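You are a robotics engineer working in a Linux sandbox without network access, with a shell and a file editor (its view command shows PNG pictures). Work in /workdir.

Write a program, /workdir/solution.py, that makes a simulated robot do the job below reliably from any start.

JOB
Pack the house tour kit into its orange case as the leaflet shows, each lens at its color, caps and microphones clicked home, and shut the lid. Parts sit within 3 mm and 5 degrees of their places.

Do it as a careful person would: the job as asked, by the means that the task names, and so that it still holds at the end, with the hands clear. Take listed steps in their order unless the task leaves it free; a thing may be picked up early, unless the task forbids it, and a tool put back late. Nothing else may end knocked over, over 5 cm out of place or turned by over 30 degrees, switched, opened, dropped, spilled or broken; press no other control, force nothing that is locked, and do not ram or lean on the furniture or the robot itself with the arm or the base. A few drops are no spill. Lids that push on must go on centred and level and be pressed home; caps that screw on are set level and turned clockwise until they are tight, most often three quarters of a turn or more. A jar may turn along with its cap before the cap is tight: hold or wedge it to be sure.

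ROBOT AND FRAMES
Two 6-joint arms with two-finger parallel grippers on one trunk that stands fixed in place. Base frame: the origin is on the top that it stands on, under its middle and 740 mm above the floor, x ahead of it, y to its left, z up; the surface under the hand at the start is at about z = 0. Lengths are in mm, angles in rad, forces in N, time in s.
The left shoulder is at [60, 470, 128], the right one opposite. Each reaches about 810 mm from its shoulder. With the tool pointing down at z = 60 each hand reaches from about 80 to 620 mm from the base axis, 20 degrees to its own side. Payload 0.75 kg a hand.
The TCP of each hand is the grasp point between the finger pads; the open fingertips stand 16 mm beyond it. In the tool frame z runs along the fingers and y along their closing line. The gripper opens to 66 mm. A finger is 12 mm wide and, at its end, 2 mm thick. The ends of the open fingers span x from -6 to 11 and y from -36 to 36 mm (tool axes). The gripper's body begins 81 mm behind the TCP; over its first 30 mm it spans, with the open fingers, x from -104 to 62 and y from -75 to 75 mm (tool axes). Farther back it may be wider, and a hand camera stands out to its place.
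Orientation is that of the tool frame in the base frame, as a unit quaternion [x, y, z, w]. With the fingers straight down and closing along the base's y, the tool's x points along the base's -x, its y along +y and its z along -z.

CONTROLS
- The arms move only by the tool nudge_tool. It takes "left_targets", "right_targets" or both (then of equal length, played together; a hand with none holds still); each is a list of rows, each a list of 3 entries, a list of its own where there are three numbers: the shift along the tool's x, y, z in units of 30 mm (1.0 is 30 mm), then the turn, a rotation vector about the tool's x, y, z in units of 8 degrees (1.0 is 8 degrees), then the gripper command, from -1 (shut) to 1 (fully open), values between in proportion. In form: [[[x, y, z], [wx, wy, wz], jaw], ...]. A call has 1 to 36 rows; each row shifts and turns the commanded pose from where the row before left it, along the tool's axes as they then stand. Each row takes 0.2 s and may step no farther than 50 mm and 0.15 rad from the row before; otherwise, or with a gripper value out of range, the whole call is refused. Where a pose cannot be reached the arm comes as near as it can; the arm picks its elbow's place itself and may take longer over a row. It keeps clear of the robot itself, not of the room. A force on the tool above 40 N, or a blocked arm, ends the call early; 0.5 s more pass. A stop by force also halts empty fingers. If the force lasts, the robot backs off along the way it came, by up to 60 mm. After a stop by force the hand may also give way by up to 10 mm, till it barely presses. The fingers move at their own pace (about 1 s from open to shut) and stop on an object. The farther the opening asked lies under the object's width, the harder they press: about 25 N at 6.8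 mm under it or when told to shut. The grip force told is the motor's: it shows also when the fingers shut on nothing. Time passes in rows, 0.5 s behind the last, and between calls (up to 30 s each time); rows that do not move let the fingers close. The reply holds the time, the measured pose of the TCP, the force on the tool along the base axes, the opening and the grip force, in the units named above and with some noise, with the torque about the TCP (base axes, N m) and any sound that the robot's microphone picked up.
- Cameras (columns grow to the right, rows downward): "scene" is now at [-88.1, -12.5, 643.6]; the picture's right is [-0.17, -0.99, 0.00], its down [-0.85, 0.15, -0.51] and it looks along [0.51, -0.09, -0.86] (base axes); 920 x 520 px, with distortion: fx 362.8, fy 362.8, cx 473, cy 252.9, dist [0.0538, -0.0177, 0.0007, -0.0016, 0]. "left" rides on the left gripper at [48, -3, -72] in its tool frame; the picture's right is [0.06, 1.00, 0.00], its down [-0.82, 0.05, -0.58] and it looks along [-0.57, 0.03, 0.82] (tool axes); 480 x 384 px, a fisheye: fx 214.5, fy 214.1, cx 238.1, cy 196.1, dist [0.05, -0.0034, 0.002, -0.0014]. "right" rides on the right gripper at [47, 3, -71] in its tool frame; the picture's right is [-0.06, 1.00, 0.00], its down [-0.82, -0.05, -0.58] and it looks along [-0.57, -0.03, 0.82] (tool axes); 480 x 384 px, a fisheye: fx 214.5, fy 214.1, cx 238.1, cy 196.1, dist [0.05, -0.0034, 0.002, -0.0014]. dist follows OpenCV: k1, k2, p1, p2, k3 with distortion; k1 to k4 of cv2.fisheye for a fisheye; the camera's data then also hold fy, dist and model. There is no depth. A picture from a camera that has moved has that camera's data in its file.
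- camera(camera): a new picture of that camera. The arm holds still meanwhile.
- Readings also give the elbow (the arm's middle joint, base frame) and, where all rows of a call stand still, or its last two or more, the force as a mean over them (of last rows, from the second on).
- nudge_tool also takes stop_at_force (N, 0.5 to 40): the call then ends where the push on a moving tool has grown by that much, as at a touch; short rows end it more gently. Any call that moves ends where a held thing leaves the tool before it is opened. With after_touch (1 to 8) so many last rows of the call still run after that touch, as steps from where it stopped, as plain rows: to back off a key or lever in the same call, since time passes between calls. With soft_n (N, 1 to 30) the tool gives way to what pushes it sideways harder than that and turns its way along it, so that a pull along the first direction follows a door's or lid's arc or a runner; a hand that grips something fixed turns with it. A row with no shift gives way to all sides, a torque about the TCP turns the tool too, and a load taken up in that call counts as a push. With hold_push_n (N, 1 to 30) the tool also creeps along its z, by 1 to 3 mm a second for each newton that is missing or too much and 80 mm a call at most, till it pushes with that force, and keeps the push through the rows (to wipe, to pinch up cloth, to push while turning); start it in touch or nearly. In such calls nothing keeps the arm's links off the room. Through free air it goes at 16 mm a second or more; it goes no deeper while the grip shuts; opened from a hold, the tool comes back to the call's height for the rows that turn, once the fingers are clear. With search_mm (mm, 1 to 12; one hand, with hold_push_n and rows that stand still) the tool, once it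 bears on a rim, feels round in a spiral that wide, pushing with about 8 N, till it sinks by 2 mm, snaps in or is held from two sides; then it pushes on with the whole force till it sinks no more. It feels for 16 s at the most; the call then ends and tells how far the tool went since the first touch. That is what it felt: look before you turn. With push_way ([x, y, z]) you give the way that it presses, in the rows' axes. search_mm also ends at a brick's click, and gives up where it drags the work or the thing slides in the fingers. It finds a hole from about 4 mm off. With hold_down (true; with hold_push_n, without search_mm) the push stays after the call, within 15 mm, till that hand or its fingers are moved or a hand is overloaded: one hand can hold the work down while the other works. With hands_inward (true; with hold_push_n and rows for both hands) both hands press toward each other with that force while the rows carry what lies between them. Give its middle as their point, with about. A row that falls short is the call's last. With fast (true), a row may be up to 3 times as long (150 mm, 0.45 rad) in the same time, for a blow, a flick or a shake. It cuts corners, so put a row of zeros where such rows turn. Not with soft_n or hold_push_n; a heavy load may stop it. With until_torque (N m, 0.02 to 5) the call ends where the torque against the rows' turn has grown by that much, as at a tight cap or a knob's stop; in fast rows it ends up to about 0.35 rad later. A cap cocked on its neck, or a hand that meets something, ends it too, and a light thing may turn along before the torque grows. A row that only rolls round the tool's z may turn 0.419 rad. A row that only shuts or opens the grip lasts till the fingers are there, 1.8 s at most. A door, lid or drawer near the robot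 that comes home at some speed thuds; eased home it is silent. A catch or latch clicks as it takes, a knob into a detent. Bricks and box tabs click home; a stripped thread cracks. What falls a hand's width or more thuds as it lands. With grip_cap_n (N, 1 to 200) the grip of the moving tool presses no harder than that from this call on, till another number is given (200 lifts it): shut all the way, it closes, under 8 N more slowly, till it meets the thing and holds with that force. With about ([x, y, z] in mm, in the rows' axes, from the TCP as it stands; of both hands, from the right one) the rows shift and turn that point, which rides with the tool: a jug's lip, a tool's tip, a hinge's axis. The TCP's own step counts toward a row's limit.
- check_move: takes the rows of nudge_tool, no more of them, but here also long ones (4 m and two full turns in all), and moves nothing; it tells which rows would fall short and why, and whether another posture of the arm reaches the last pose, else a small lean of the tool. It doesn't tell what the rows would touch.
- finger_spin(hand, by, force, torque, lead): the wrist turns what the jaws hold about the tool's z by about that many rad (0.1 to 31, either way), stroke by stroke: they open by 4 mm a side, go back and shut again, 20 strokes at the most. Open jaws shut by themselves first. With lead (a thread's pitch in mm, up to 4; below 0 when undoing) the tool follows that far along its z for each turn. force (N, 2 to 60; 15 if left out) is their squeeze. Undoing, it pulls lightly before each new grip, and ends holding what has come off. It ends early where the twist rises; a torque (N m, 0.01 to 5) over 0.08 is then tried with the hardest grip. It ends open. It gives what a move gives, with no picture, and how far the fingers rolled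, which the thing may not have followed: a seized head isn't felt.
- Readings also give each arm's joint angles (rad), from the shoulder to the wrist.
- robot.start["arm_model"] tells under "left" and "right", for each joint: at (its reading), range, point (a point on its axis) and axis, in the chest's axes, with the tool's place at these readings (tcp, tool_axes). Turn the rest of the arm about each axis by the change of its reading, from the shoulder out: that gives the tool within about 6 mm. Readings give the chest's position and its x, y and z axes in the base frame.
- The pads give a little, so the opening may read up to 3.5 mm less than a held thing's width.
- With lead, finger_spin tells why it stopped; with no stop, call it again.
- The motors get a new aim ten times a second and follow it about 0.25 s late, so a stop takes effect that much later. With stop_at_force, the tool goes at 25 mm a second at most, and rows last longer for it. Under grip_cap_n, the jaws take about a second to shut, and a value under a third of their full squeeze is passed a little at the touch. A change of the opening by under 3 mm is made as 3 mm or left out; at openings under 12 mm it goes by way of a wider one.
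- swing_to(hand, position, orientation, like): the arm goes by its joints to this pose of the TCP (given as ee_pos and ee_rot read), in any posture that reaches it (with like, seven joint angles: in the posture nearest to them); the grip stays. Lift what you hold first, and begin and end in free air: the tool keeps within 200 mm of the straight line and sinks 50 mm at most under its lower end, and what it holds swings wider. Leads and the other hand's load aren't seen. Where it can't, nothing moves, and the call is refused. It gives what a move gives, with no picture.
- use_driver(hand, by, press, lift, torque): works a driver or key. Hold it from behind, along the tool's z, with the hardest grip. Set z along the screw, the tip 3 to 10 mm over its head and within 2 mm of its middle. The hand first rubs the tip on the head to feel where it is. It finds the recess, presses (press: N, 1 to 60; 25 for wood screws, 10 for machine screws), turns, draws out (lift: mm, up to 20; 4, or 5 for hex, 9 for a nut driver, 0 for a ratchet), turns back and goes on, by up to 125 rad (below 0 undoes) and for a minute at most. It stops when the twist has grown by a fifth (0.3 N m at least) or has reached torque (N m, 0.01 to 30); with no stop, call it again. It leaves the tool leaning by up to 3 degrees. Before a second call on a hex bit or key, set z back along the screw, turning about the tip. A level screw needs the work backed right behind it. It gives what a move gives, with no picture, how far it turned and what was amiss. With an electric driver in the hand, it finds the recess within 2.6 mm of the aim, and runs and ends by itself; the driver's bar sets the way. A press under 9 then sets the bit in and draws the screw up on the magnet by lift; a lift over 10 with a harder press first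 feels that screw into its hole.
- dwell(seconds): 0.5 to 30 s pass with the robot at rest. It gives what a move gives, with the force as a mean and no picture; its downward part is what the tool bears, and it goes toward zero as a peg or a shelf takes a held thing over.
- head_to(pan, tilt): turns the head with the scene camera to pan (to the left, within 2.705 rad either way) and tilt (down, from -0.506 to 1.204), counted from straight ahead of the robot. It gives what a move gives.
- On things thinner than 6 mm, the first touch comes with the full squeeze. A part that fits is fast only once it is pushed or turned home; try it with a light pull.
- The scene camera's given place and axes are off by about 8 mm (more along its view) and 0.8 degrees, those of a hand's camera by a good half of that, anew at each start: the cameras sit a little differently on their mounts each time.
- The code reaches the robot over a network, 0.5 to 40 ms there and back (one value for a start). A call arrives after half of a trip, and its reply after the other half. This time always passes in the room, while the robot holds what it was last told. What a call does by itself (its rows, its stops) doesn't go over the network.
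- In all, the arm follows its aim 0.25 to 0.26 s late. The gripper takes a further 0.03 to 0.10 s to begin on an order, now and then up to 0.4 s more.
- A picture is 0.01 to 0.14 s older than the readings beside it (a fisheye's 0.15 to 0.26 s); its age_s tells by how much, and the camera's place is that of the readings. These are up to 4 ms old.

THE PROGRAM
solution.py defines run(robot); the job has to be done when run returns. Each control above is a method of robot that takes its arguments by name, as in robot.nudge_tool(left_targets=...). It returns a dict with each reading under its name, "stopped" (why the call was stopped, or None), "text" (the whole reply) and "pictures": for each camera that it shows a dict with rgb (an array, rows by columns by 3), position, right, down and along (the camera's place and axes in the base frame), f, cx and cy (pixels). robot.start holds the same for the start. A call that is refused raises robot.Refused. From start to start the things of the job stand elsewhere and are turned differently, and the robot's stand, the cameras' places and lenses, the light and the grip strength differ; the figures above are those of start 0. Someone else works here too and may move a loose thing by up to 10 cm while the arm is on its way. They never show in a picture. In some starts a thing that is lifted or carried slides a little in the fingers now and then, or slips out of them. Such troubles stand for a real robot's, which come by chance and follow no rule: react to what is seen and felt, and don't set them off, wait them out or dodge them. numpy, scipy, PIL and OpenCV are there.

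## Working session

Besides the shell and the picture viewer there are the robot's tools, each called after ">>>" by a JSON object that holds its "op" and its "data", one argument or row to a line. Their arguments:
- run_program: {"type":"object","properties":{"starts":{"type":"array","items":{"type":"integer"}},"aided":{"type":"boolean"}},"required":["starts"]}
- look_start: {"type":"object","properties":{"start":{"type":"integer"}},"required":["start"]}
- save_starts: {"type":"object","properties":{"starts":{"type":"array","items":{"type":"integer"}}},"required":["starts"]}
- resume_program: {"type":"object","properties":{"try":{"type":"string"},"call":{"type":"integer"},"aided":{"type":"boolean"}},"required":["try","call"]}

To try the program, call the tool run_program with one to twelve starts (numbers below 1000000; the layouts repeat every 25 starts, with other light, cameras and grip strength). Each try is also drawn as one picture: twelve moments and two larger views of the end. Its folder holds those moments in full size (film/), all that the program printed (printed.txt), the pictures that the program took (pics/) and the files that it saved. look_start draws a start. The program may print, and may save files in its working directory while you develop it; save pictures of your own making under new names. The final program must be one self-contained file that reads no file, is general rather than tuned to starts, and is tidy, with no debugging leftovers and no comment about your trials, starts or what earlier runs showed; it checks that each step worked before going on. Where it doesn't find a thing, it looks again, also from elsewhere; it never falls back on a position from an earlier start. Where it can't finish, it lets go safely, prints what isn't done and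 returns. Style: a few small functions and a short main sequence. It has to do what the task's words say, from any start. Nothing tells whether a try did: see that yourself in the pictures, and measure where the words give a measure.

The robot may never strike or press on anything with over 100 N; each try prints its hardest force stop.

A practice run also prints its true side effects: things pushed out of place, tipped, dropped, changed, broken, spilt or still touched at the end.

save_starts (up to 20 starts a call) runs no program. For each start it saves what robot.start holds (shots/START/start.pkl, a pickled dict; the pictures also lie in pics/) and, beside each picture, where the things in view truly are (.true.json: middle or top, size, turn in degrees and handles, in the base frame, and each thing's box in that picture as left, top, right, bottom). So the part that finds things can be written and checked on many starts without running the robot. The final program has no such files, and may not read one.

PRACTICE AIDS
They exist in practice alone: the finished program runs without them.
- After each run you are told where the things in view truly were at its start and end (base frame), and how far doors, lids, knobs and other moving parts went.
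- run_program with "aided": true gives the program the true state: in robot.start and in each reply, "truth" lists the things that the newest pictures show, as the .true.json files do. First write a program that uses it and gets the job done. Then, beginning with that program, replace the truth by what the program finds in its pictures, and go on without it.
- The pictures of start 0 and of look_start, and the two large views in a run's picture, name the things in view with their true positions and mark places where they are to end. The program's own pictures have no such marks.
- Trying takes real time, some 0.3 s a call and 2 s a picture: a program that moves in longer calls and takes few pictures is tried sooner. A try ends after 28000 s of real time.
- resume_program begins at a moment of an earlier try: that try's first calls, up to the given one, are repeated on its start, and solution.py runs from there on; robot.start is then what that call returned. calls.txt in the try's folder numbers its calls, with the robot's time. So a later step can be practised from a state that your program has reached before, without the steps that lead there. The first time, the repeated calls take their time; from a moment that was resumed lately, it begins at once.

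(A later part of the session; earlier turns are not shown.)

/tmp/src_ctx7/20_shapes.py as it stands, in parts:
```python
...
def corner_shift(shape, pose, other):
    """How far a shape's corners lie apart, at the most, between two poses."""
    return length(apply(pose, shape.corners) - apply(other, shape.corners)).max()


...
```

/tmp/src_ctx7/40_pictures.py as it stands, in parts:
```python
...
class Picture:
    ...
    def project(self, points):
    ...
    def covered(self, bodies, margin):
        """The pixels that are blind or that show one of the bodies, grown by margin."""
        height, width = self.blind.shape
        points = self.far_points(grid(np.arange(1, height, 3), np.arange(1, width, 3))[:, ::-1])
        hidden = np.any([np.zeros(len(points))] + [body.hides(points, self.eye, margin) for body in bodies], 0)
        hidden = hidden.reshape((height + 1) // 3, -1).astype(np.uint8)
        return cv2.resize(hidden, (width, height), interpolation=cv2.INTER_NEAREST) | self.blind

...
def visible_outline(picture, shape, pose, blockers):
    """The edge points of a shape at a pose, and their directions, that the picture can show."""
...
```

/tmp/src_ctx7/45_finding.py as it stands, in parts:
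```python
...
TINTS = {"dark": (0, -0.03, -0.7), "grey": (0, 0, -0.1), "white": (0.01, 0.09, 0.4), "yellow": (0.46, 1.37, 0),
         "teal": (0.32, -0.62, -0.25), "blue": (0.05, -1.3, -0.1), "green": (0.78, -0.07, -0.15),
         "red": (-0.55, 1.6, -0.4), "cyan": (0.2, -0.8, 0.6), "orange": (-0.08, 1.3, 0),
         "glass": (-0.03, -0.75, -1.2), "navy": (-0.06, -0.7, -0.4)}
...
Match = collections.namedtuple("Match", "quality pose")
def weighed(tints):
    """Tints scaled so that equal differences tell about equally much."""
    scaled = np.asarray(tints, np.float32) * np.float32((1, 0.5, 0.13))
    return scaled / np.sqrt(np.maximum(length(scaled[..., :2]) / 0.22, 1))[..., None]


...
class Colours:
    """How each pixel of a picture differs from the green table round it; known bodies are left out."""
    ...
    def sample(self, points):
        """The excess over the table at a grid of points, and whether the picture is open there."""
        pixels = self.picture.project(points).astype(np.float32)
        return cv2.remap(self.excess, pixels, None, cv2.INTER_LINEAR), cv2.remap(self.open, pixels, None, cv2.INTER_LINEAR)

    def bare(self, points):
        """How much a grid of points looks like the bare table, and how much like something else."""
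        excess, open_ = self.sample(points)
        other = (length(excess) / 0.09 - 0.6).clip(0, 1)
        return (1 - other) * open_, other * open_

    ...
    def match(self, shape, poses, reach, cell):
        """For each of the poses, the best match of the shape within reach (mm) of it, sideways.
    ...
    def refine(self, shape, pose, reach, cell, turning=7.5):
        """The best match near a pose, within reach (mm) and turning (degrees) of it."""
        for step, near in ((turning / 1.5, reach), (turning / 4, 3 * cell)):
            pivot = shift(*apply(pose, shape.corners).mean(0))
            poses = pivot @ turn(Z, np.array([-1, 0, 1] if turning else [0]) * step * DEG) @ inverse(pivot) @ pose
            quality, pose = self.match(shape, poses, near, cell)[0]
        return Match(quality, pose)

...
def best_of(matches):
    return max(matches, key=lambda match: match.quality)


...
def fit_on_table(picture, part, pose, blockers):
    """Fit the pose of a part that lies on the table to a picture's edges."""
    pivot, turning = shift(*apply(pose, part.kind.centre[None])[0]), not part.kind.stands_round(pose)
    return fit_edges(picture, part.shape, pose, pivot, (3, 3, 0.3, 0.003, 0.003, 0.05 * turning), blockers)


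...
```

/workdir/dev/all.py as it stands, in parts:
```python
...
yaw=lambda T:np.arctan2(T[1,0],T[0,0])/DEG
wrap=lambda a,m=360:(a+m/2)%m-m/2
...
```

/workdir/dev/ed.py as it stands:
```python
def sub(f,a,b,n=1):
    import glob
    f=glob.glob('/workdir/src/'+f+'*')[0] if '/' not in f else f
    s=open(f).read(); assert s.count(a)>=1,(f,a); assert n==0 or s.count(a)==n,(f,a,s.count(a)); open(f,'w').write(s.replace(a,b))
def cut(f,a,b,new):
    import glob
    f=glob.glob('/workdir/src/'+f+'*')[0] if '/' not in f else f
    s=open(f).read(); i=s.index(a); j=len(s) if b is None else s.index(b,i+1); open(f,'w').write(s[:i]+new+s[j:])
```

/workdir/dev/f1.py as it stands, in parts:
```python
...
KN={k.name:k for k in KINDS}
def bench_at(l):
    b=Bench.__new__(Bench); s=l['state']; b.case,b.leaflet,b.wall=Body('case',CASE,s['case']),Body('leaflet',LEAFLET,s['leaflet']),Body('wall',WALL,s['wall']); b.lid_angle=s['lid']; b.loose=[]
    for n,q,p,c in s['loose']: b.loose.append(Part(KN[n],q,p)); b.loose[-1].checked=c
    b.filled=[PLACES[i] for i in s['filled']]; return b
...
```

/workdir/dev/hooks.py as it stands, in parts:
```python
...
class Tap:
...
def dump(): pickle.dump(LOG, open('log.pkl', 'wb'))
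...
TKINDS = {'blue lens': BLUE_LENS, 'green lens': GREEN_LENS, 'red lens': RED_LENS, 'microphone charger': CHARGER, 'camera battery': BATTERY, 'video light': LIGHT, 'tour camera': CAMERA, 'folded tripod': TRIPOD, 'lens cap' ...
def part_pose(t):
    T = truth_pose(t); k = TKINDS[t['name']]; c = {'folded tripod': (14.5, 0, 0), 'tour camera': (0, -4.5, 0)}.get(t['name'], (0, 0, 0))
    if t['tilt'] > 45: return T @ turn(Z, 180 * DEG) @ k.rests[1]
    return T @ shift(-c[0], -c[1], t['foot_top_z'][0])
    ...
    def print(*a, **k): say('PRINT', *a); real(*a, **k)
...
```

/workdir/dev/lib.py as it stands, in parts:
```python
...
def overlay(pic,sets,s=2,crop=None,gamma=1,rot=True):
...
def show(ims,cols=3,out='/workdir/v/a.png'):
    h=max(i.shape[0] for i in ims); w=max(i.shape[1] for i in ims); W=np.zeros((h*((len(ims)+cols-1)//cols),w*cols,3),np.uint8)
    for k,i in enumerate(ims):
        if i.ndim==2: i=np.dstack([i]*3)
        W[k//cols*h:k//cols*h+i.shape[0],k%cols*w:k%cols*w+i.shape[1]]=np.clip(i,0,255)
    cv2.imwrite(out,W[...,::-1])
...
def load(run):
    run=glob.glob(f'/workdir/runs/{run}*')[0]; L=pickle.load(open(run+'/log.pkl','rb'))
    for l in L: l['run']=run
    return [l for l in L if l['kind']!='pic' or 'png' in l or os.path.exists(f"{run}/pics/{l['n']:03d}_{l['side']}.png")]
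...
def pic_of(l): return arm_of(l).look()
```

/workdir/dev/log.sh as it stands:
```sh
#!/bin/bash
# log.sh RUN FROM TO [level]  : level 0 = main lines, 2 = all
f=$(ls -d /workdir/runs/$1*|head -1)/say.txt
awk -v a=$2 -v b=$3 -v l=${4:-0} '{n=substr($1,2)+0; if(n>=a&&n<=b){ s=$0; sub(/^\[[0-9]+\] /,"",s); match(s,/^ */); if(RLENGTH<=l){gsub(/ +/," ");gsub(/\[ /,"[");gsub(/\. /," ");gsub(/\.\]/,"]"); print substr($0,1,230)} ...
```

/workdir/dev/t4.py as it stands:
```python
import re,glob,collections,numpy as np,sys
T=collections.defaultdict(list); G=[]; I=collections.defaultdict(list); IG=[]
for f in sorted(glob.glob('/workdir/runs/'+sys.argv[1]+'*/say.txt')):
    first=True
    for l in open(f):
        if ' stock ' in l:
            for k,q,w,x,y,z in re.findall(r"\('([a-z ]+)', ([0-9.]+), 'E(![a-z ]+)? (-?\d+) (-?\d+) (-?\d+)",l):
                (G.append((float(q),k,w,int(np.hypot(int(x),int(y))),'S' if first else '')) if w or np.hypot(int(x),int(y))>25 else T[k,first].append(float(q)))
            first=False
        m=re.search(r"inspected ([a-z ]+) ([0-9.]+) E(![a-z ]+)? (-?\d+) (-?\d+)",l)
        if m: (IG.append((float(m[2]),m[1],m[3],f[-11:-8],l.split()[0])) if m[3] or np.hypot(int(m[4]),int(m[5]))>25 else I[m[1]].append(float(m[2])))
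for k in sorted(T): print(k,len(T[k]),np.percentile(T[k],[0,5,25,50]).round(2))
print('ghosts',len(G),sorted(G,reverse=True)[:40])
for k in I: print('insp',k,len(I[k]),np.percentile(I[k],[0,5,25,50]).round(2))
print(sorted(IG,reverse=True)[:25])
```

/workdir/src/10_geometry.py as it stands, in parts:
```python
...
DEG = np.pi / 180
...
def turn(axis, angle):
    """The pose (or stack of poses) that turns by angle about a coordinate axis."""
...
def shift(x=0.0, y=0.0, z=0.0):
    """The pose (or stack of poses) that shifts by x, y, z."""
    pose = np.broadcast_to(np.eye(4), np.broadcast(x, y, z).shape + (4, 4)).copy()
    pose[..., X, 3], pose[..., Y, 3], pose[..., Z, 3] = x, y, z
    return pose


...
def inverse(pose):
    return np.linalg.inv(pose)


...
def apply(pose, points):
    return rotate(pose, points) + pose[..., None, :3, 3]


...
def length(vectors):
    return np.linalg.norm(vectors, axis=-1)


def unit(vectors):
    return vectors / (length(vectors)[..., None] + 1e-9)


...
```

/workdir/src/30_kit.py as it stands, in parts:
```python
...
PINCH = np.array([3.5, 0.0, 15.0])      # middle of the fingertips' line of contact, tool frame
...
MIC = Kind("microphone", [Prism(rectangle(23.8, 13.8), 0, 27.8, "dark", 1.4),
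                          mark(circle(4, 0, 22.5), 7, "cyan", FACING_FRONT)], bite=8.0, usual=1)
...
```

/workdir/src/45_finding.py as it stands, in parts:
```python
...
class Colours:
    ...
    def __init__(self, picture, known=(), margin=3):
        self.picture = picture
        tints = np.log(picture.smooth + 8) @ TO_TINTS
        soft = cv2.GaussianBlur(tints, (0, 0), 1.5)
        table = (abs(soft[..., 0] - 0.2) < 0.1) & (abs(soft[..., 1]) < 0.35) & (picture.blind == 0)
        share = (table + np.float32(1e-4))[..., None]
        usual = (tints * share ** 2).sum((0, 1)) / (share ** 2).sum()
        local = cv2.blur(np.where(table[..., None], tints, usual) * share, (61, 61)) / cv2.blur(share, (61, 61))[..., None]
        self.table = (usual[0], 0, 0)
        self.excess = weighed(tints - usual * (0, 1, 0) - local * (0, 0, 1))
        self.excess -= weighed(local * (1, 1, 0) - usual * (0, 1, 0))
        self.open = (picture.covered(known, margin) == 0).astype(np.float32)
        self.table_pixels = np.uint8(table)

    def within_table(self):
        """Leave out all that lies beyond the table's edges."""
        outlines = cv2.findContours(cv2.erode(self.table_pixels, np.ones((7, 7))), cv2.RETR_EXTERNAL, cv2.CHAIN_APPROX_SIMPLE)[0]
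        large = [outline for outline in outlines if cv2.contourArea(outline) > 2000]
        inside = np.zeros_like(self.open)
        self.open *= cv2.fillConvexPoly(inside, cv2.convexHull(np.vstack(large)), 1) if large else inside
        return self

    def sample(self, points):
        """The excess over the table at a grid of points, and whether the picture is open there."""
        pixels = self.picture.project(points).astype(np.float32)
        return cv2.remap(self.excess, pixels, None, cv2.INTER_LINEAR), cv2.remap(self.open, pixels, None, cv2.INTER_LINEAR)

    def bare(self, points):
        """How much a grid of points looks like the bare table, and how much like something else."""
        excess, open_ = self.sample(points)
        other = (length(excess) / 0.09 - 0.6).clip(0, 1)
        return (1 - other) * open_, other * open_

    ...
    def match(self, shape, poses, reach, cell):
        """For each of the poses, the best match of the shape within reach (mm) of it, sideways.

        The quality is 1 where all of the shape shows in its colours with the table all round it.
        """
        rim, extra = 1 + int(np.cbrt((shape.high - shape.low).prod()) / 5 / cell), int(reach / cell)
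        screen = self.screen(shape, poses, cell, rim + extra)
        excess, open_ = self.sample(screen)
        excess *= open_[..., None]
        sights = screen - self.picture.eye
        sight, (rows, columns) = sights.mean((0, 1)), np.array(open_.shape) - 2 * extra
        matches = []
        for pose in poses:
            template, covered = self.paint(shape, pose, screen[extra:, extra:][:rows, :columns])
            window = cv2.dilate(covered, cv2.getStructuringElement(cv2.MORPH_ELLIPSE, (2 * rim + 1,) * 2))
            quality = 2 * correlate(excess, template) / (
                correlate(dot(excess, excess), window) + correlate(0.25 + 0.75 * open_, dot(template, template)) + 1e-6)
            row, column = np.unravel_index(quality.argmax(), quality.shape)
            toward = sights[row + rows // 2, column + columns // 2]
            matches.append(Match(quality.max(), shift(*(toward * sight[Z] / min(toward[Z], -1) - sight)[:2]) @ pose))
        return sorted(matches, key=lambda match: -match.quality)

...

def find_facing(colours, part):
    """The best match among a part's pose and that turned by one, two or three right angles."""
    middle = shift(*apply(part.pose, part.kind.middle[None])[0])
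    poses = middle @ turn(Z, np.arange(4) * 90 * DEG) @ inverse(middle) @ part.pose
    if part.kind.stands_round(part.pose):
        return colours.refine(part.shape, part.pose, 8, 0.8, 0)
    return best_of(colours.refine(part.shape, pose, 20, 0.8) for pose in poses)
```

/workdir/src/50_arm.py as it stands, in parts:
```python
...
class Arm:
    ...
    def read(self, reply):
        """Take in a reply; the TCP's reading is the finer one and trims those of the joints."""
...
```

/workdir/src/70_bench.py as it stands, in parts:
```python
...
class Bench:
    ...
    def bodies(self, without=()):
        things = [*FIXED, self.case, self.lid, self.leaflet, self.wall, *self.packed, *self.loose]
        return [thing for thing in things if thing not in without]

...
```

```bash
cd /workdir && python3 dev/t4.py '02[25]'; cat dev/f1.py; cat dev/pics.py; grep -h examine runs/025*/say.txt | awk '{print $3,$4,$5}' | sort -n | head -30
```

```text
('battery', False) 122 [0.63 0.69 0.81 0.91]
('battery', True) 40 [0.9  0.9  0.96 0.98]
('blue lens', False) 27 [0.74 0.78 0.84 0.87]
('blue lens', True) 24 [0.8  0.81 0.85 0.87]
('camera', False) 44 [0.63 0.7  0.77 0.82]
('camera', True) 20 [0.76 0.78 0.82 0.86]
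('cap', False) 84 [0.65 0.75 0.82 0.86]
('cap', True) 67 [0.81 0.89 0.91 0.93]
('charger', False) 29 [0.75 0.81 0.87 0.91]
('charger', True) 22 [0.83 0.86 0.93 0.95]
('green lens', False) 41 [0.6  0.63 0.77 0.8 ]
('green lens', True) 20 [0.61 0.68 0.74 0.79]
('light', False) 35 [0.67 0.72 0.79 0.83]
('light', True) 23 [0.8  0.82 0.85 0.88]
('microphone', False) 77 [0.72 0.79 0.82 0.86]
('microphone', True) 46 [0.8  0.86 0.89 0.91]
('red lens', False) 27 [0.79 0.82 0.84 0.86]
('red lens', True) 24 [0.78 0.8  0.84 0.88]
('tripod', False) 46 [0.6  0.71 0.78 0.81]
('tripod', True) 22 [0.78 0.78 0.87 0.9 ]
ghosts 47 [(0.81, 'charger', '!folded tripod', 203, ''), (0.75, 'microphone', '!lens cap', 11, 'S'), (0.74, 'charger', '!tour camera', 218, ''), (0.74, 'cap', '!folded tripod', 26, 'S'), (0.73, 'charger', '', 203, ''), (0.72, 'tripod', '', 26, ''), (0.72, 'microphone', '!video light', 19, ''), (0.72, 'charger', '!lens cap', 129, ''), (0.72, 'cap', '!clip microphone', 5, 'S'), (0.71, 'charger', '!folded tripod', 224, 'S'), (0.71, 'charger', '!folded tripod', 134, ''), (0.7, 'charger', '!folded tripod', 305, 'S'), (0.7, 'charger', '!folded tripod', 219, 'S'), (0.7, 'charger', '!camera battery', 214, ''), (0.68, 'microphone', '!lens cap', 94, ''), (0.67, 'tripod', '', 26, ''), (0.67, 'microphone', '!microphone charger', 49, ''), (0.67, 'microphone', '!microphone charger', 48, ''), (0.67, 'charger', '!folded tripod', 176, ''), (0.67, 'cap', '!microphone charger', 56, 'S'), (0.66, 'tripod', '!blue lens', 227, ''), (0.66, 'charger', '!lens cap', 226, ''), (0.66, 'cap', '!red lens', 279, ''), (0.65, 'microphone', '!video light', 38, ''), (0.64, 'microphone', '!folded tripod', 74, ''), (0.64, 'light', '!folded tripod', 205, 'S'), (0.64, 'charger', '!lens cap', 275, ''), (0.64, 'cap',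 '!folded tripod', 75, ''), (0.63, 'light', '!lens cap', 145, 'S'), (0.63, 'charger', '!lens cap', 285, ''), (0.63, 'cap', '!red lens', 260, ''), (0.63, 'cap', '!blue lens', 128, 'S'), (0.62, 'microphone', '!video light', 44, ''), (0.62, 'microphone', '!video light', 26, ''), (0.62, 'charger', '!lens cap', 343, ''), (0.62, 'charger', '!folded tripod', 304, 'S'), (0.61, 'tripod', '!blue lens', 225, 'S'), (0.61, 'microphone', '!microphone charger', 46, ''), (0.61, 'microphone', '!microphone charger', 43, ''), (0.61, 'microphone', '!folded tripod', 44, '')]
insp tripod 34 [0.72 0.78 0.8  0.86]
insp camera 36 [0.78 0.79 0.83 0.88]
insp light 27 [0.68 0.7  0.77 0.83]
insp battery 79 [0.56 0.79 0.87 0.97]
insp blue lens 25 [0.67 0.78 0.87 0.98]
insp green lens 26 [0.62 0.72 0.92 0.93]
insp red lens 26 [0.84 0.86 0.92 0.96]
insp cap 70 [0.73 0.83 0.89 0.91]
insp charger 26 [0.74 0.79 0.88 0.92]
insp microphone 74 [0.66 0.75 0.88 0.93]
[(0.84, 'charger', '!folded tripod', '130', '[424]'), (0.81, 'charger', '!lens cap', '104', '[429]'), (0.76, 'microphone', '!video light', '133', '[137]'), (0.7, 'microphone', '!folded tripod', '130', '[609]'), (0.64, 'microphone', '!microphone charger', '130', '[583]')]
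exec(open('/workdir/dev/all.py').read())
KN={k.name:k for k in KINDS}
def bench_at(l):
    b=Bench.__new__(Bench); s=l['state']; b.case,b.leaflet,b.wall=Body('case',CASE,s['case']),Body('leaflet',LEAFLET,s['leaflet']),Body('wall',WALL,s['wall']); b.lid_angle=s['lid']; b.loose=[]
    for n,q,p,c in s['loose']: b.loose.append(Part(KN[n],q,p)); b.loose[-1].checked=c
    b.filled=[PLACES[i] for i in s['filled']]; return b
if __name__=='__main__':
    l=[l for l in load(sys.argv[1]) if l['kind']=='pic' and l['n']==int(sys.argv[2])][0]; b=bench_at(l); p=pic_of(l)
    T=[t for t in l['truth'] if t['name']=='video light'][0]; tp=part_pose(T)
    part=min(b.loose,key=lambda q:length(q.centre-T['centre'])); print(part.name,part.quality,part.centre,T); b.loose.remove(part)
    c=Colours(p,b.bodies(),5).within_table()
    for k in (LIGHT,TRIPOD): print(k.name,[round(float(m.quality),2) for m in c.match(k.shape,poses_at(k,k.rests[0],np.array(T['centre'])),30,2.5)[:3]])
    print(c.refine(LIGHT.shape,tp,9,1.5).quality, c.blobs())
    show([overlay(p,[visible_outline(p,LIGHT.shape,tp,[])[0]],s=1.5),overlay(p,[],s=1.5)*0+cv2.resize(np.dstack([length(c.excess)*600*c.open]*3),None,fx=1.5,fy=1.5)[::-1,::-1]],2)
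# pics.py RUN n n n ... : pictures with what the program believes (cyan loose, magenta case/lid/leaflet), truth centres (yellow)
__name__='x'
exec(open('/workdir/dev/f1.py').read())
L=load(sys.argv[1]); ims=[]; S=float(os.environ.get('S',1.3)); C=int(os.environ.get('C',3))
for n in map(int,sys.argv[2:]):
    l=[l for l in L if l['kind'] in('pic','scene') and l['n']<=n][-1]
    if l['kind']=='scene':
        s=([x for x in L if x['kind']=='pic' and x['n']>l['n']]+[x for x in L if x['kind']=='pic'][-1:])[0]; b=bench_at(s); p=Picture(dict(l['shot'],rgb=cv2.imdecode(l['png'],1)),s['state']['scene'])
    else: b=bench_at(l); p=pic_of(l)
    E=lambda B:np.vstack([np.zeros((0,3))]+[visible_outline(p,x.shape,x.pose,[])[0] for x in B])
    held=[Body('h',KN[l['held']].shape,l['tool']@l['hold'])] if l.get('held') else []
    im=overlay(p,[E(b.loose+held),E([b.lid,b.leaflet,b.case])[::3]] if not os.environ.get('RAW') else [],s=S,gamma=float(os.environ.get('G',.8))).copy()
    cv2.putText(im,f"{l['n']} {l.get('tag','')} {l.get('side','')}",(5,18),0,.6,(255,255,0),2); ims.append(im)
show(ims,min(C,len(ims)))
0.01 0.03 24.7
0.01 0.06 23.4
0.26 0.18 21.9
0.31 0.18 55.8
0.41 0.09 11.4
0.41 0.17 27.7
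0.41 0.18 14.3
0.45 0.35 14.0
0.46 0.4 11.1
0.47 0.36 11.3
0.47 0.4 11.3
0.47 0.43 12.2
0.48 0.37 26.6
0.52 0.34 21.3
0.52 0.72 1.2
0.52 0.72 1.7
0.52 0.76 1.3
0.53 0.98 1.2
0.54 0.64 3.6
0.55 0.33 7.7
0.55 1.0 3.3
0.56 0.71 1.6
0.56 0.71 2.0
0.59 0.87 2.0
0.61 0.29 3.1
0.62 0.41 3.9
0.64 0.93 2.4
0.66 0.83 1.8
0.66 0.97 0.3
0.67 0.8 1.8
```

```bash
cd /workdir && cp -r src /tmp/src_025 && cat > /tmp/e1.py <<'EOF'
exec(open('/workdir/dev/ed.py').read())
cut('45','        soft = cv2.GaussianBlur(tints, (0, 0), 1.5)','    def within_table','''        greenness, warmth, _ = cv2.split(cv2.GaussianBlur(tints, (0, 0), 1.5))
        table = (abs(greenness - 0.19) < 0.09) & (abs(warmth) < 0.65) & (picture.blind == 0)
        table &= abs(warmth - np.median(np.r_[warmth[table], 0])) < 0.3
        share = (table + np.float32(1e-4))[..., None]
        usual = (tints * share ** 2).sum((0, 1)) / (share ** 2).sum()
        local = cv2.blur(np.where(table[..., None], tints, usual) * share, (61, 61))
        local /= cv2.blur(share, (61, 61))[..., None]
        self.table = (usual[0], 0, 0)
        self.excess = weighed(tints - usual * (0, 1, 0) - local * (0, 0, 1))
        self.excess -= weighed(local * (1, 1, 0) - usual * (0, 1, 0))
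        glare = (picture.smooth > (248, 200, -1)).all(-1)
        self.excess[glare] = weighed(TINTS["white"]) - weighed(self.table)
        self.excess_if_yellow = self.excess.copy()
        self.excess_if_yellow[glare & (picture.smooth[..., 2] < 235)] = weighed(TINTS["yellow"]) - weighed(self.table)
        self.open = (picture.covered(known, margin) == 0).astype(np.float32)
        self.table_pixels = np.uint8(table)

''')
cut('45','    def sample(self','    def bare(','''    def sample(self, points, colour=None):
        """The excess over the table at a grid of points, and whether the picture is open there.

        Glare counts as white, or as yellow where that is the colour looked for.
        """
        pixels = self.picture.project(points).astype(np.float32)
        excess = self.excess_if_yellow if colour == "yellow" else self.excess
        return [cv2.remap(image, pixels, None, cv2.INTER_LINEAR) for image in (excess, self.open)]

''')
sub('45','excess, open_ = self.sample(screen)','excess, open_ = self.sample(screen, shape.prisms[0].colour)')
cut('45','def find_facing',None,'''def locate(picture, part, others):
    """The best match, by colours and edges, of a part near its pose; also turned by right angles, if clearly better."""
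    colours, middle = Colours(picture, others), shift(*apply(part.pose, part.kind.middle[None])[0])
    turns = 4 // min(len(part.kind.spins), 4) if abs(part.pose[Z, Z]) > 0.9 else 4
    turned = middle @ turn(Z, np.arange(turns) * 90 * DEG) @ inverse(middle) @ part.pose
    guesses = [colours.refine(part.shape, pose, 20, 1.0, 7.5 * (turns > 1)).pose for pose in turned]
    matches = []
    for i, guess in enumerate([part.pose, *guesses]):
        pose, share = fit_on_table(picture, part, guess, others)
        quality = colours.match(part.shape, pose[None], 2, 1.0)[0].quality
        matches.append(Match(0.7 * quality + 0.3 * share - 0.03 * (i > 1) * part.checked, pose))
    return best_of(matches)
''')
EOF
python3 /tmp/e1.py; cat > dev/t6.py <<'EOF'
# locate on logged examine / inspect pictures against the truth
__name__='x'
exec(open('/workdir/dev/f1.py').read())
def job(run):
    out=[]
    for l in load(run):
        if l['kind']!='pic' or l['tag']!='examine' or not l['truth']: continue
        b=bench_at(l); p=pic_of(l); tip=apply(l['tool'],PINCH[None])[0]-(0,0,40)
        s=min(b.loose,key=lambda q:length(q.centre-tip)); s.checked=True; old=s.pose
        T=[t for t in l['truth'] if TKINDS.get(t['name']) is s.kind]
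        if not T: continue
        t=min(T,key=lambda t:length(np.array(t['centre'])-s.centre)); t0=time.time()
        q,s.pose=locate(p,s,b.bodies([s])); m=360/len(s.kind.spins); D=s.pose@inverse(part_pose(t))
        out.append((run,l['n'],s.name,round(float(q),2),round(corner_shift(s.shape,old,s.pose),1),round(length((s.centre-t['centre'])[:2]),1),0 if s.kind.round else round(wrap(yaw(D),m)),t['tilt'],round(time.time()-t0,1)))
    return out
if 1:
    import multiprocessing; cv2.setNumThreads(1)
    runs=[os.path.basename(r) for r in sorted(glob.glob('/workdir/runs/'+sys.argv[1]+'*'))]
    sys.modules['x']=sys.modules['__main__']
    with multiprocessing.Pool(2) as P: O=sum(P.map(job,runs,1),[])
    pickle.dump(O,open('/tmp/t6.pkl','wb'))
    for k in KN: print(k,np.percentile([o[3] for o in O if o[2]==k and o[5]<5],[0,5,25,50]).round(2),np.percentile([o[5] for o in O if o[2]==k and o[5]<5],[50,90,100]).round(1))
    for o in O:
        if o[3]<.68 or o[4]>6 or o[5]>3.5 or abs(o[6])>3: print(*o)
    print(len(O),np.mean([o[-1] for o in O]))
EOF
OMP_NUM_THREADS=1 python3 dev/t6.py '02[25]'
```

```text
tripod [0.61 0.63 0.71 0.8 ] [3.  4.2 4.6]
camera [0.78 0.82 0.85 0.87] [2.8 4.1 4.8]
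light [0.73 0.78 0.82 0.83] [3.6 4.9 4.9]
battery [0.84 0.9  0.94 0.97] [2.3 4.4 4.8]
blue lens [0.75 0.85 0.88 0.91] [2.2 4.2 4.5]
green lens [0.82 0.82 0.86 0.88] [2.  3.6 4.8]
red lens [0.77 0.78 0.86 0.88] [2.8 4.6 4.9]
cap [0.78 0.82 0.86 0.9 ] [2.8 4.4 4.9]
charger [0.56 0.78 0.87 0.9 ] [2.8 4.6 4.9]
microphone [0.68 0.73 0.8  0.85] [2.8 4.5 4.9]
022_start101 106 light 0.86 0.7 4.3 -1 0 0.3
022_start102 42 tripod 0.86 1.3 6.8 1 0 1.0
022_start102 76 camera 0.78 3.0 4.1 0 0 0.4
022_start102 111 light 0.88 2.8 5.4 1 0 0.3
022_start102 134 light 0.86 2.9 4.9 0 0 0.3
022_start102 170 battery 0.96 1.9 4.2 0 0 0.2
022_start102 212 battery 0.9 1.7 5.1 0 0 0.2
022_start102 234 battery 0.97 0.9 4.8 1 0 0.2
022_start102 388 cap 0.91 1.3 4.4 0 0 0.2
022_start102 423 cap 0.86 0.5 4.7 0 0 0.2
022_start102 487 charger 0.78 1.3 4.4 0 0 0.3
022_start102 508 charger 0.82 1.9 5.1 0 0 0.2
022_start102 539 microphone 0.84 2.2 4.8 0 90 0.3
022_start102 559 microphone 0.81 1.5 4.9 0 90 0.3
022_start102 579 microphone 0.75 0.7 4.7 -1 90 0.3
022_start102 601 microphone 0.8 1.3 4.8 -1 90 0.3
022_start103 47 tripod 0.76 2.1 4.2 0 0 0.8
022_start103 73 tripod 0.82 2.6 6.3 0 0 0.8
022_start103 108 camera 0.89 1.5 5.3 0 0 0.4
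022_start103 185 light 0.82 1.5 4.9 0 0 0.3
022_start103 210 light 0.85 1.1 4.9 0 0 0.3
022_start103 277 battery 0.98 1.6 4.5 0 0 0.2
022_start103 317 battery 0.98 1.2 3.8 1 0 0.2
022_start103 357 blue lens 0.74 0.7 6.2 0 0 0.2
022_start103 395 green lens 0.75 1.8 7.2 0 0 0.2
022_start103 428 red lens 0.89 1.5 5.2 0 0 0.2
022_start103 469 cap 0.92 0.7 5.6 0 0 0.1
022_start103 502 cap 0.77 1.6 6.1 0 0 0.1
022_start103 536 cap 0.8 0.6 5.6 0 0 0.1
022_start103 570 charger 0.91 0.7 5.3 0 0 0.2
022_start103 602 microphone 0.95 0.9 3.6 1 90 0.3
022_start103 625 microphone 0.79 1.9 4.4 2 90 0.2
022_start103 698 microphone 0.86 1.3 4.6 -1 90 0.2
022_start104 445 green lens 0.03 22.6 86.0 0 0 0.1
022_start105 255 battery 0.93 2.2 0.6 45 90 0.2
022_start105 597 microphone 0.71 28.5 1.3 -1 0 0.2
022_start105 637 microphone 0.81 1.3 0.8 179 90 0.3
022_start105 822 microphone 0.77 2.0 0.3 -180 0 0.3
022_start105 881 microphone 0.94 8.7 0.8 179 0 0.2
022_start106 43 tripod 0.8 1.7 9.3 1 0 0.9
022_start106 75 camera 0.9 2.1 5.4 1 0 0.4
022_start106 115 light 0.8 1.8 6.5 1 0 0.3
022_start106 151 battery 0.95 1.6 6.1 1 0 0.2
022_start106 189 battery 0.97 3.2 6.9 1 0 0.2
022_start106 358 battery 0.99 1.2 5.8 0 0 0.2
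022_start106 394 blue lens 0.93 0.5 8.7 0 0 0.2
022_start106 428 green lens 0.89 0.7 10.5 0 0 0.2
022_start106 457 red lens 0.9 0.6 7.9 0 0 0.2
022_start106 496 cap 0.93 0.8 10.5 0 0 0.1
022_start106 531 cap 0.96 0.4 9.2 0 0 0.1
022_start106 559 cap 0.92 0.8 9.3 0 0 0.1
022_start106 590 charger 0.86 1.1 6.3 0 0 0.2
022_start106 624 microphone 0.82 1.3 4.7 1 90 0.3
022_start106 649 microphone 0.89 8.3 5.4 -176 0 0.2
022_start106 698 microphone 0.75 1.0 5.1 -1 90 0.2
022_start106 721 microphone 0.8 17.0 5.9 -179 0 0.2
022_start106 728 microphone 0.87 2.2 6.0 -178 0 0.2
022_start107 313 blue lens 0.88 1.0 4.2 0 0 0.2
022_start107 376 red lens 0.87 1.5 4.6 0 0 0.1
022_start107 414 cap 0.89 0.4 4.9 0 0 0.1
022_start107 444 cap 0.88 0.2 5.8 0 0 0.1
022_start107 476 cap 0.88 0.8 5.5 0 0 0.1
022_start107 589 microphone 0.88 6.4 0.9 -179 0 0.2
022_start107 626 microphone 0.69 1.5 1.7 -161 90 0.2
022_start107 699 microphone 0.88 1.1 1.2 -178 0 0.2
022_start107 771 microphone 0.88 0.4 0.8 -179 0 0.2
022_start108 42 tripod 0.87 1.6 4.6 0 0 0.8
022_start108 500 microphone 0.87 2.9 2.9 179 0 0.2
022_start108 553 microphone 0.87 1.0 3.3 179 0 0.2
022_start110 40 tripod 0.81 1.1 7.2 0 0 0.9
022_start110 131 light 0.85 0.9 4.9 0 0 0.4
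022_start110 163 battery 0.95 1.1 4.6 0 0 0.2
022_start110 201 battery 0.99 1.8 3.7 0 0 0.2
022_start110 358 cap 0.88 0.7 3.9 0 0 0.1
022_start110 386 cap 0.92 0.7 4.4 0 0 0.1
022_start110 416 cap 0.89 0.3 3.8 0 0 0.1
022_start110 459 charger 0.9 1.8 4.9 8 0 0.2
022_start110 480 charger 0.92 48.0 5.2 -23 90 0.3
022_start110 487 charger 0.85 2.3 4.6 -50 90 0.3
022_start110 534 microphone 0.87 0.6 3.9 1 90 0.3
022_start110 553 microphone 0.91 0.4 5.1 -179 0 0.2
022_start110 617 microphone 0.87 0.5 5.3 -1 90 0.3
022_start110 637 microphone 0.87 3.4 4.2 1 90 0.3
022_start110 657 microphone 0.86 0.8 5.2 -1 90 0.3
022_start110 677 microphone 0.88 2.1 5.0 -2 90 0.2
022_start110 697 microphone 0.94 0.8 5.1 0 90 0.3
022_start111 43 tripod 0.82 1.8 4.2 0 0 0.8
022_start111 384 cap 0.88 1.0 4.1 0 0 0.1
022_start111 444 cap 0.88 0.6 3.7 0 0 0.1
022_start111 550 microphone 0.83 0.6 1.6 -180 0 0.2
022_start111 606 microphone 0.89 1.6 1.9 -179 0 0.2
022_start112 42 tripod 0.82 1.3 4.0 0 0 0.9
022_start112 78 camera 0.94 1.8 4.8 0 0 0.4
022_start112 378 light 0.84 4.4 3.8 1 0 0.3
022_start112 411 battery 0.89 0.6 4.3 0 0 0.2
022_start112 476 battery 0.98 0.9 4.1 0 0 0.2
022_start112 514 blue lens 0.75 2.7 4.4 0 0 0.2
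022_start112 551 green lens 0.85 1.2 3.7 0 0 0.2
022_start112 586 red lens 0.84 0.6 4.6 0 0 0.2
022_start112 653 cap 0.84 0.6 3.6 0 0 0.1
022_start112 685 cap 0.84 1.2 3.6 0 0 0.1
022_start113 42 tripod 0.82 0.7 6.9 0 0 0.8
022_start113 100 camera 0.94 1.8 3.0 73 90 0.4
022_start113 120 camera 0.83 23.0 4.0 93 90 0.4
022_start113 128 camera 0.81 5.0 3.0 94 90 0.4
022_start113 137 camera 0.93 1.6 3.6 80 90 0.4
022_start113 162 camera 0.83 2.8 5.0 1 0 0.4
022_start113 197 light 0.78 1.5 3.9 0 0 0.3
022_start113 247 battery 0.97 12.1 2.5 0 0 0.2
022_start113 328 blue lens 0.91 1.5 3.9 0 0 0.2
022_start113 360 green lens 0.82 1.4 4.8 0 0 0.2
022_start113 393 red lens 0.87 1.1 3.7 0 0 0.1
022_start113 428 cap 0.83 0.7 5.7 0 0 0.1
022_start113 458 cap 0.82 1.3 4.5 0 0 0.1
022_start113 491 cap 0.8 1.2 4.4 0 0 0.1
022_start113 521 charger 0.89 0.4 3.9 0 0 0.2
022_start113 589 microphone 0.95 10.0 4.8 89 90 0.2
022_start113 736 microphone 0.95 0.7 4.0 1 90 0.2
022_start113 758 microphone 0.92 1.0 3.7 0 90 0.2
022_start113 779 microphone 0.9 3.2 3.3 180 0 0.2
022_start113 944 microphone 0.9 0.6 3.8 -179 0 0.3
022_start113 987 microphone 0.85 1.8 4.5 -56 90 0.3
022_start113 1008 microphone 0.84 0.8 3.8 -1 0 0.3
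025_start125 84 tripod 0.77 1.9 4.5 -1 0 1.0
025_start125 119 camera 0.87 1.3 5.6 0 0 0.4
025_start125 155 light 0.82 1.2 4.9 0 0 0.3
025_start125 192 battery 0.97 0.4 4.6 0 0 0.2
025_start125 235 battery 0.97 0.8 5.9 0 0 0.2
025_start125 322 blue lens 0.92 1.0 4.5 0 0 0.1
025_start125 358 green lens 0.9 0.6 5.0 0 0 0.2
025_start125 393 red lens 0.92 0.8 4.9 0 0 0.1
025_start125 435 cap 0.88 0.6 3.6 0 0 0.1
025_start125 468 cap 0.9 0.8 5.8 0 0 0.1
025_start125 678 microphone 0.81 2.3 4.8 1 90 0.2
025_start125 699 microphone 0.89 2.4 4.5 179 0 0.2
025_start125 766 microphone 0.87 1.5 4.7 0 90 0.3
025_start125 786 microphone 0.81 1.6 4.0 -3 90 0.2
025_start125 806 microphone 0.89 1.7 5.4 179 0 0.3
025_start126 72 camera 0.87 3.0 4.1 0 0 0.4
025_start126 91 camera 0.84 2.4 3.9 0 0 0.4
025_start126 231 light 0.82 2.2 4.0 -1 0 0.3
025_start126 255 light 0.86 2.5 4.2 0 0 0.3
025_start126 294 battery 0.96 0.8 4.5 0 0 0.2
025_start126 345 battery 0.97 0.9 4.3 -1 0 0.2
025_start126 612 charger 0.92 1.2 4.6 0 0 0.2
025_start126 718 microphone 0.97 1.0 3.6 -1 90 0.3
025_start126 738 microphone 0.9 1.8 3.6 0 90 0.3
025_start126 789 microphone 0.91 0.5 3.9 0 90 0.3
025_start126 809 microphone 0.92 1.3 3.9 -179 0 0.2
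025_start126 840 microphone 0.89 1.2 3.2 -180 0 0.3
025_start126 863 microphone 0.73 1.6 3.8 -179 0 0.3
025_start126 952 microphone 0.93 0.4 2.9 180 0 0.3
025_start126 981 microphone 0.89 0.6 3.2 179 0 0.3
025_start129 628 charger 0.94 2.5 1.7 28 0 0.3
025_start129 650 charger 0.66 54.2 21.5 48 90 0.3
025_start129 658 charger 0.56 3.5 1.8 -45 90 0.3
025_start129 666 charger 0.91 1.4 1.5 -44 90 0.3
025_start129 724 microphone 0.94 1.4 0.8 -180 0 0.2
025_start129 799 microphone 0.94 1.4 1.2 90 90 0.2
025_start130 62 tripod 0.18 86.1 60.6 84 0 0.8
025_start130 320 battery 0.89 11.9 1.3 -2 0 0.2
025_start130 334 battery 0.93 11.3 1.6 0 0 0.2
025_start130 348 battery 0.94 12.3 1.8 0 0 0.2
025_start130 496 battery 0.94 12.7 1.5 0 0 0.2
025_start130 514 battery 0.9 11.1 1.0 0 0 0.2
025_start130 528 battery 0.9 11.5 1.2 0 0 0.2
025_start130 542 battery 0.93 10.2 1.4 0 0 0.2
025_start130 632 battery 0.9 11.6 1.0 0 0 0.2
025_start133 41 tripod 0.8 1.2 5.1 -1 0 0.8
025_start133 434 red lens 0.77 1.6 4.0 0 0 0.2
025_start133 649 microphone 0.92 0.9 2.2 180 0 0.2
025_start133 720 microphone 0.86 0.6 3.2 180 0 0.2
025_start134 40 tripod 0.8 2.7 13.5 -2 0 0.9
025_start134 61 tripod 0.81 2.0 11.0 -1 0 0.8
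025_start134 122 camera 0.87 3.4 11.5 -1 0 0.5
025_start134 152 camera 0.88 1.9 9.0 -1 0 0.4
025_start134 188 light 0.79 2.5 7.9 -2 0 0.3
025_start134 285 battery 0.97 1.5 10.0 -2 0 0.2
025_start134 329 blue lens 0.88 1.1 10.9 0 0 0.2
025_start134 361 green lens 0.86 1.2 8.7 0 0 0.2
025_start134 394 red lens 0.87 1.1 6.8 0 0 0.2
025_start134 434 cap 0.93 1.3 12.6 0 0 0.1
025_start134 462 cap 0.62 2.4 9.4 0 0 0.1
025_start134 491 cap 0.79 0.6 9.6 0 0 0.1
025_start134 520 charger 0.9 0.9 5.8 -1 0 0.2
025_start134 551 microphone 0.73 2.3 9.2 -1 90 0.2
025_start134 571 microphone 0.81 2.9 6.5 179 0 0.2
025_start134 603 microphone 0.8 2.7 4.2 -2 90 0.2
025_start134 623 microphone 0.83 1.7 7.2 178 0 0.2
025_start135 42 tripod 0.85 1.4 6.7 0 0 0.8
025_start135 127 camera 0.92 4.2 4.3 0 0 0.4
025_start135 148 camera 0.75 2.5 5.2 1 0 0.4
025_start135 169 camera 0.88 1.3 5.5 0 0 0.4
025_start135 205 light 0.83 2.3 4.5 1 0 0.3
025_start135 242 battery 0.98 0.4 4.2 1 0 0.2
025_start135 481 cap 0.91 1.1 3.9 0 0 0.1
025_start135 511 charger 0.89 2.2 3.8 0 0 0.2
025_start135 541 microphone 0.85 0.4 3.8 0 90 0.2
025_start135 560 microphone 0.83 1.5 4.6 179 0 0.2
025_start135 592 microphone 0.86 1.2 5.0 0 90 0.3
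025_start135 613 microphone 0.84 1.4 5.9 -1 90 0.2
025_start135 633 microphone 0.89 1.5 4.3 -179 0 0.2
025_start139 43 tripod 0.84 1.5 4.1 1 0 0.8
025_start139 363 green lens 0.03 23.4 56.1 0 0 0.1
025_start139 589 microphone 0.86 1.5 1.8 -179 0 0.2
025_start139 664 microphone 0.88 0.7 0.5 -178 0 0.2
025_start140 79 tripod 0.84 2.4 11.3 0 0 0.8
025_start140 98 tripod 0.86 1.1 10.6 0 0 0.9
025_start140 118 tripod 0.83 2.0 8.4 -149 90 0.9
025_start140 235 battery 0.97 1.1 4.5 1 0 0.2
025_start140 300 battery 0.45 26.6 43.4 62 90 0.2
025_start140 310 battery 0.94 1.1 5.7 1 90 0.2
025_start140 330 battery 0.95 0.9 3.4 45 90 0.2
025_start140 360 battery 0.99 1.3 3.1 45 180 0.2
025_start140 379 battery 0.99 0.7 5.2 0 0 0.2
025_start140 422 blue lens 0.9 1.0 6.4 0 0 0.2
025_start140 453 green lens 0.89 0.6 8.4 0 0 0.2
025_start140 490 red lens 0.86 0.8 6.0 0 0 0.2
025_start140 535 cap 0.83 0.5 8.3 0 0 0.1
025_start140 581 cap 0.91 1.0 10.8 0 0 0.1
025_start140 614 cap 0.85 2.0 8.1 0 0 0.1
025_start140 767 microphone 0.9 3.4 2.7 -178 0 0.3
025_start142 41 tripod 0.36 27.7 65.7 -2 0 0.8
025_start142 51 tripod 0.77 2.3 5.9 -1 0 0.8
025_start142 107 camera 0.83 1.6 3.9 0 0 0.4
025_start142 143 light 0.8 0.7 5.7 -1 0 0.3
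025_start142 239 battery 0.82 4.6 5.1 -1 0 0.2
025_start142 392 cap 0.86 0.9 3.8 0 0 0.2
025_start142 522 microphone 0.81 0.5 4.2 -1 90 0.3
025_start142 555 microphone 0.89 0.7 4.5 0 90 0.3
025_start142 574 microphone 0.92 0.9 4.3 180 0 0.3
025_start144 72 tripod 0.73 2.6 8.0 2 0 0.8
025_start144 187 light 0.85 1.8 6.3 0 0 0.3
025_start144 226 battery 0.95 1.3 4.7 2 0 0.2
025_start144 251 battery 0.9 3.9 6.6 0 0 0.2
025_start144 353 blue lens 0.79 1.0 6.9 0 0 0.2
025_start144 388 blue lens 0.86 2.2 9.6 0 0 0.2
025_start144 424 green lens 0.87 0.8 7.0 0 0 0.2
025_start144 486 red lens 0.69 2.3 8.0 0 0 0.2
025_start144 538 red lens 0.8 1.7 6.4 0 90 0.4
025_start144 606 cap 0.77 0.8 6.6 0 0 0.2
025_start144 636 cap 0.79 1.8 7.6 0 0 0.2
025_start144 668 charger 0.92 3.0 6.3 1 0 0.3
025_start144 826 microphone 0.92 1.9 3.6 -179 0 0.3
025_start145 43 tripod 0.61 1.2 2.4 -1 0 1.0
025_start145 54 tripod 0.63 1.7 1.9 -1 0 0.8
025_start145 63 tripod 0.66 2.0 2.1 -1 0 0.8
025_start145 72 tripod 0.65 1.3 2.1 -1 0 0.8
025_start145 81 tripod 0.63 1.3 1.9 -1 0 0.8
025_start145 90 tripod 0.65 1.6 2.0 -1 0 0.8
025_start145 100 camera 0.78 3.3 6.4 -1 0 0.4
025_start145 125 camera 0.85 2.2 4.6 -1 0 0.4
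025_start145 160 light 0.82 1.2 4.4 -1 0 0.3
025_start145 310 cap 0.91 1.0 3.6 0 0 0.2
025_start145 367 cap 0.9 0.3 4.0 0 0 0.1
025_start145 428 microphone 0.8 1.4 3.7 0 90 0.2
025_start145 448 microphone 0.83 1.5 5.5 179 0 0.2
025_start145 483 microphone 0.84 4.2 3.9 0 90 0.2
025_start145 503 microphone 0.85 1.4 5.0 -179 0 0.2
477 0.27589098532494766
```

```bash
cd /workdir && cat > dev/t7.py <<'EOF'
__name__='x'
exec(open('/workdir/dev/f1.py').read())
ims=[]
for a in sys.argv[1:]:
    run,n=a.split(':'); l=[l for l in load(run) if l['kind']=='pic' and l['n']==int(n)][0]; b=bench_at(l); p=pic_of(l); tip=apply(l['tool'],PINCH[None])[0]-(0,0,40)
    s=min(b.loose,key=lambda q:length(q.centre-tip)); s.checked=True; o=b.bodies([s]); q,T=locate(p,s,o); c=Colours(p,o)
    print(a,s.name,round(float(q),2),[(round(float(c.match(s.shape,P[None],2,1.)[0].quality),2),round(fit_on_table(p,s,P,o)[1],2)) for P in (s.pose,T)])
    ims.append(overlay(p,[visible_outline(p,s.shape,s.pose,[])[0],visible_outline(p,s.shape,T,[])[0]],s=2.6,crop=(s.centre,85),gamma=.7))
show(ims,3)
EOF
python3 dev/t7.py 025_start145:43 022_start105:597 022_start106:721 025_start129:650 025_start129:658 022_start113:120
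```

```text
025_start145:43 tripod 0.61 [(0.58, np.float64(0.69)), (0.58, np.float64(0.61))]
022_start105:597 microphone 0.71 [(0.68, np.float64(0.62)), (0.72, np.float64(0.81))]
022_start106:721 microphone 0.8 [(0.25, np.float64(0.25)), (0.85, np.float64(0.83))]
025_start129:650 charger 0.66 [(0.68, np.float64(0.53)), (0.67, np.float64(0.71))]
025_start129:658 charger 0.56 [(0.52, np.float64(0.64)), (0.53, np.float64(0.66))]
022_start113:120 camera 0.83 [(0.47, np.float64(0.29)), (0.87, np.float64(0.76))]
```

View /workdir/v/a.png

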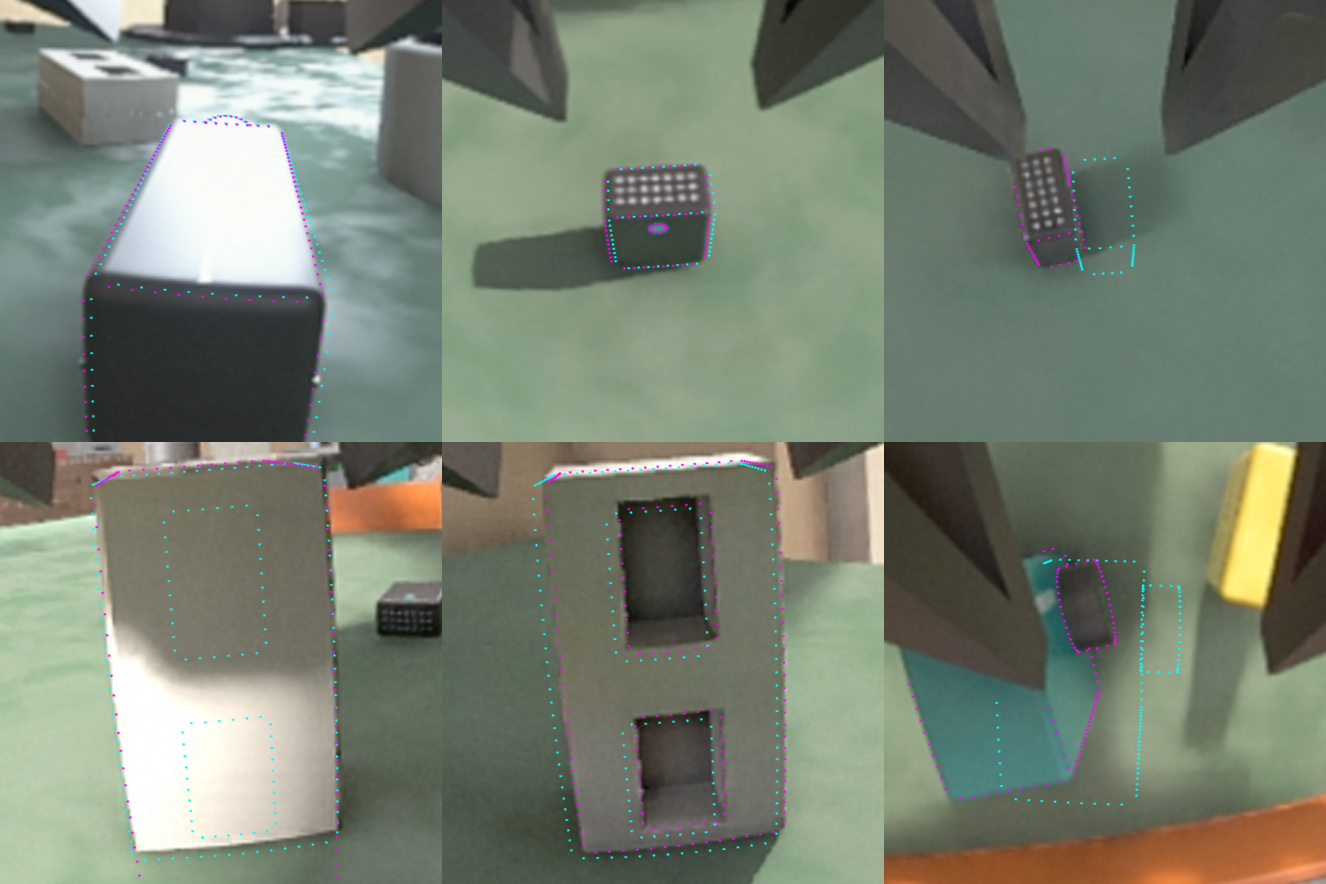

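```bash
cd /workdir && dev/log.sh 022_start105 545 600; cat > dev/t8.py <<'EOF'
__name__='x'
exec(open('/workdir/dev/f1.py').read())
ims=[]
for run in sorted(glob.glob('/workdir/runs/025*')):
    for l in load(os.path.basename(run)):
        if l['kind']!='pic' or l['tag']!='examine': continue
        b=bench_at(l); tip=apply(l['tool'],PINCH[None])[0]-(0,0,40); s=min(b.loose,key=lambda q:length(q.centre-tip))
        if s.kind is MIC and s.pose[2,2]>.9:
            p=pic_of(l); f=unit(p.eye-s.centre)@-s.pose[:3,1]
            if abs(f)>.3:
                q,T=locate(p,s,b.bodies([s])); t=min([t for t in l['truth'] if TKINDS.get(t['name']) is MIC],key=lambda t:length(np.array(t['centre'])-s.centre))
                im=overlay(p,[],s=2.5,crop=(s.centre,40),gamma=.7).copy(); cv2.putText(im,f"{run[-3:]} f{f:.1f} {wrap(t['yaw']-yaw(s.pose)):.0f}",(3,16),0,.55,(255,255,0),1); ims.append(im)
show(ims[:18],6)
EOF
python3 dev/t8.py
```

```text
[546] BOTTOM 1.9 False T -0.8 -0.4 z0.0 yaw 0 tilt 1
[549] SITS 0.89 [-0.7 -0.8 1.5] T -0.8 -0.4 z0.0 yaw 0 tilt 0
[551] stock 2 [('microphone', 0.94, 'E -0 1 -0 y-1')]
[551] inspected microphone 0.96 E 0 1 -0 y-1
[551] MOVE microphone right 23.8 via 0 814.9
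[554] examine 0.96 0.92 0.8 E 1 1 -0 y0
[561] grip 23.8 23.0 [0.8 0.9 -0.7 -0.1 0.2 -0.1]
[563] slipped [70 72 74 65] [0.2 -0 0.3 -0 3.5 0 ]
[569] put down [0.3 -0.2 1.5]
[571] MOVE microphone right 23.8 via 45 842.3
[574] examine 0.81 0.89 1.4 E 1 0 0 y-0
[580] grip 23.8 23.0 [-0 -0.9 -0.1 -0 -0.1 -0.1]
[582] slipped [61 77 82 69] [0.5 -0 -2.5 0.1 -1.7 0 ]
[584] slipped [52 62 64 78] [-11.4 -0.2 12.7 0.1 13.1 -0 ]
[592] put down [0 0.9 -8 ]
[594] MOVE microphone right 23.8 packs 15 872.0
[597] examine 0.69 0.74 1.1 E 1 1 -0 y180Traceback (most recent call last):
  File "/workdir/dev/t8.py", line 13, in <module>
    show(ims[:18],6)
    ~~~~^^^^^^^^^^^^
  File "<string>", line 14, in show
ValueError: max() iterable argument is empty
```

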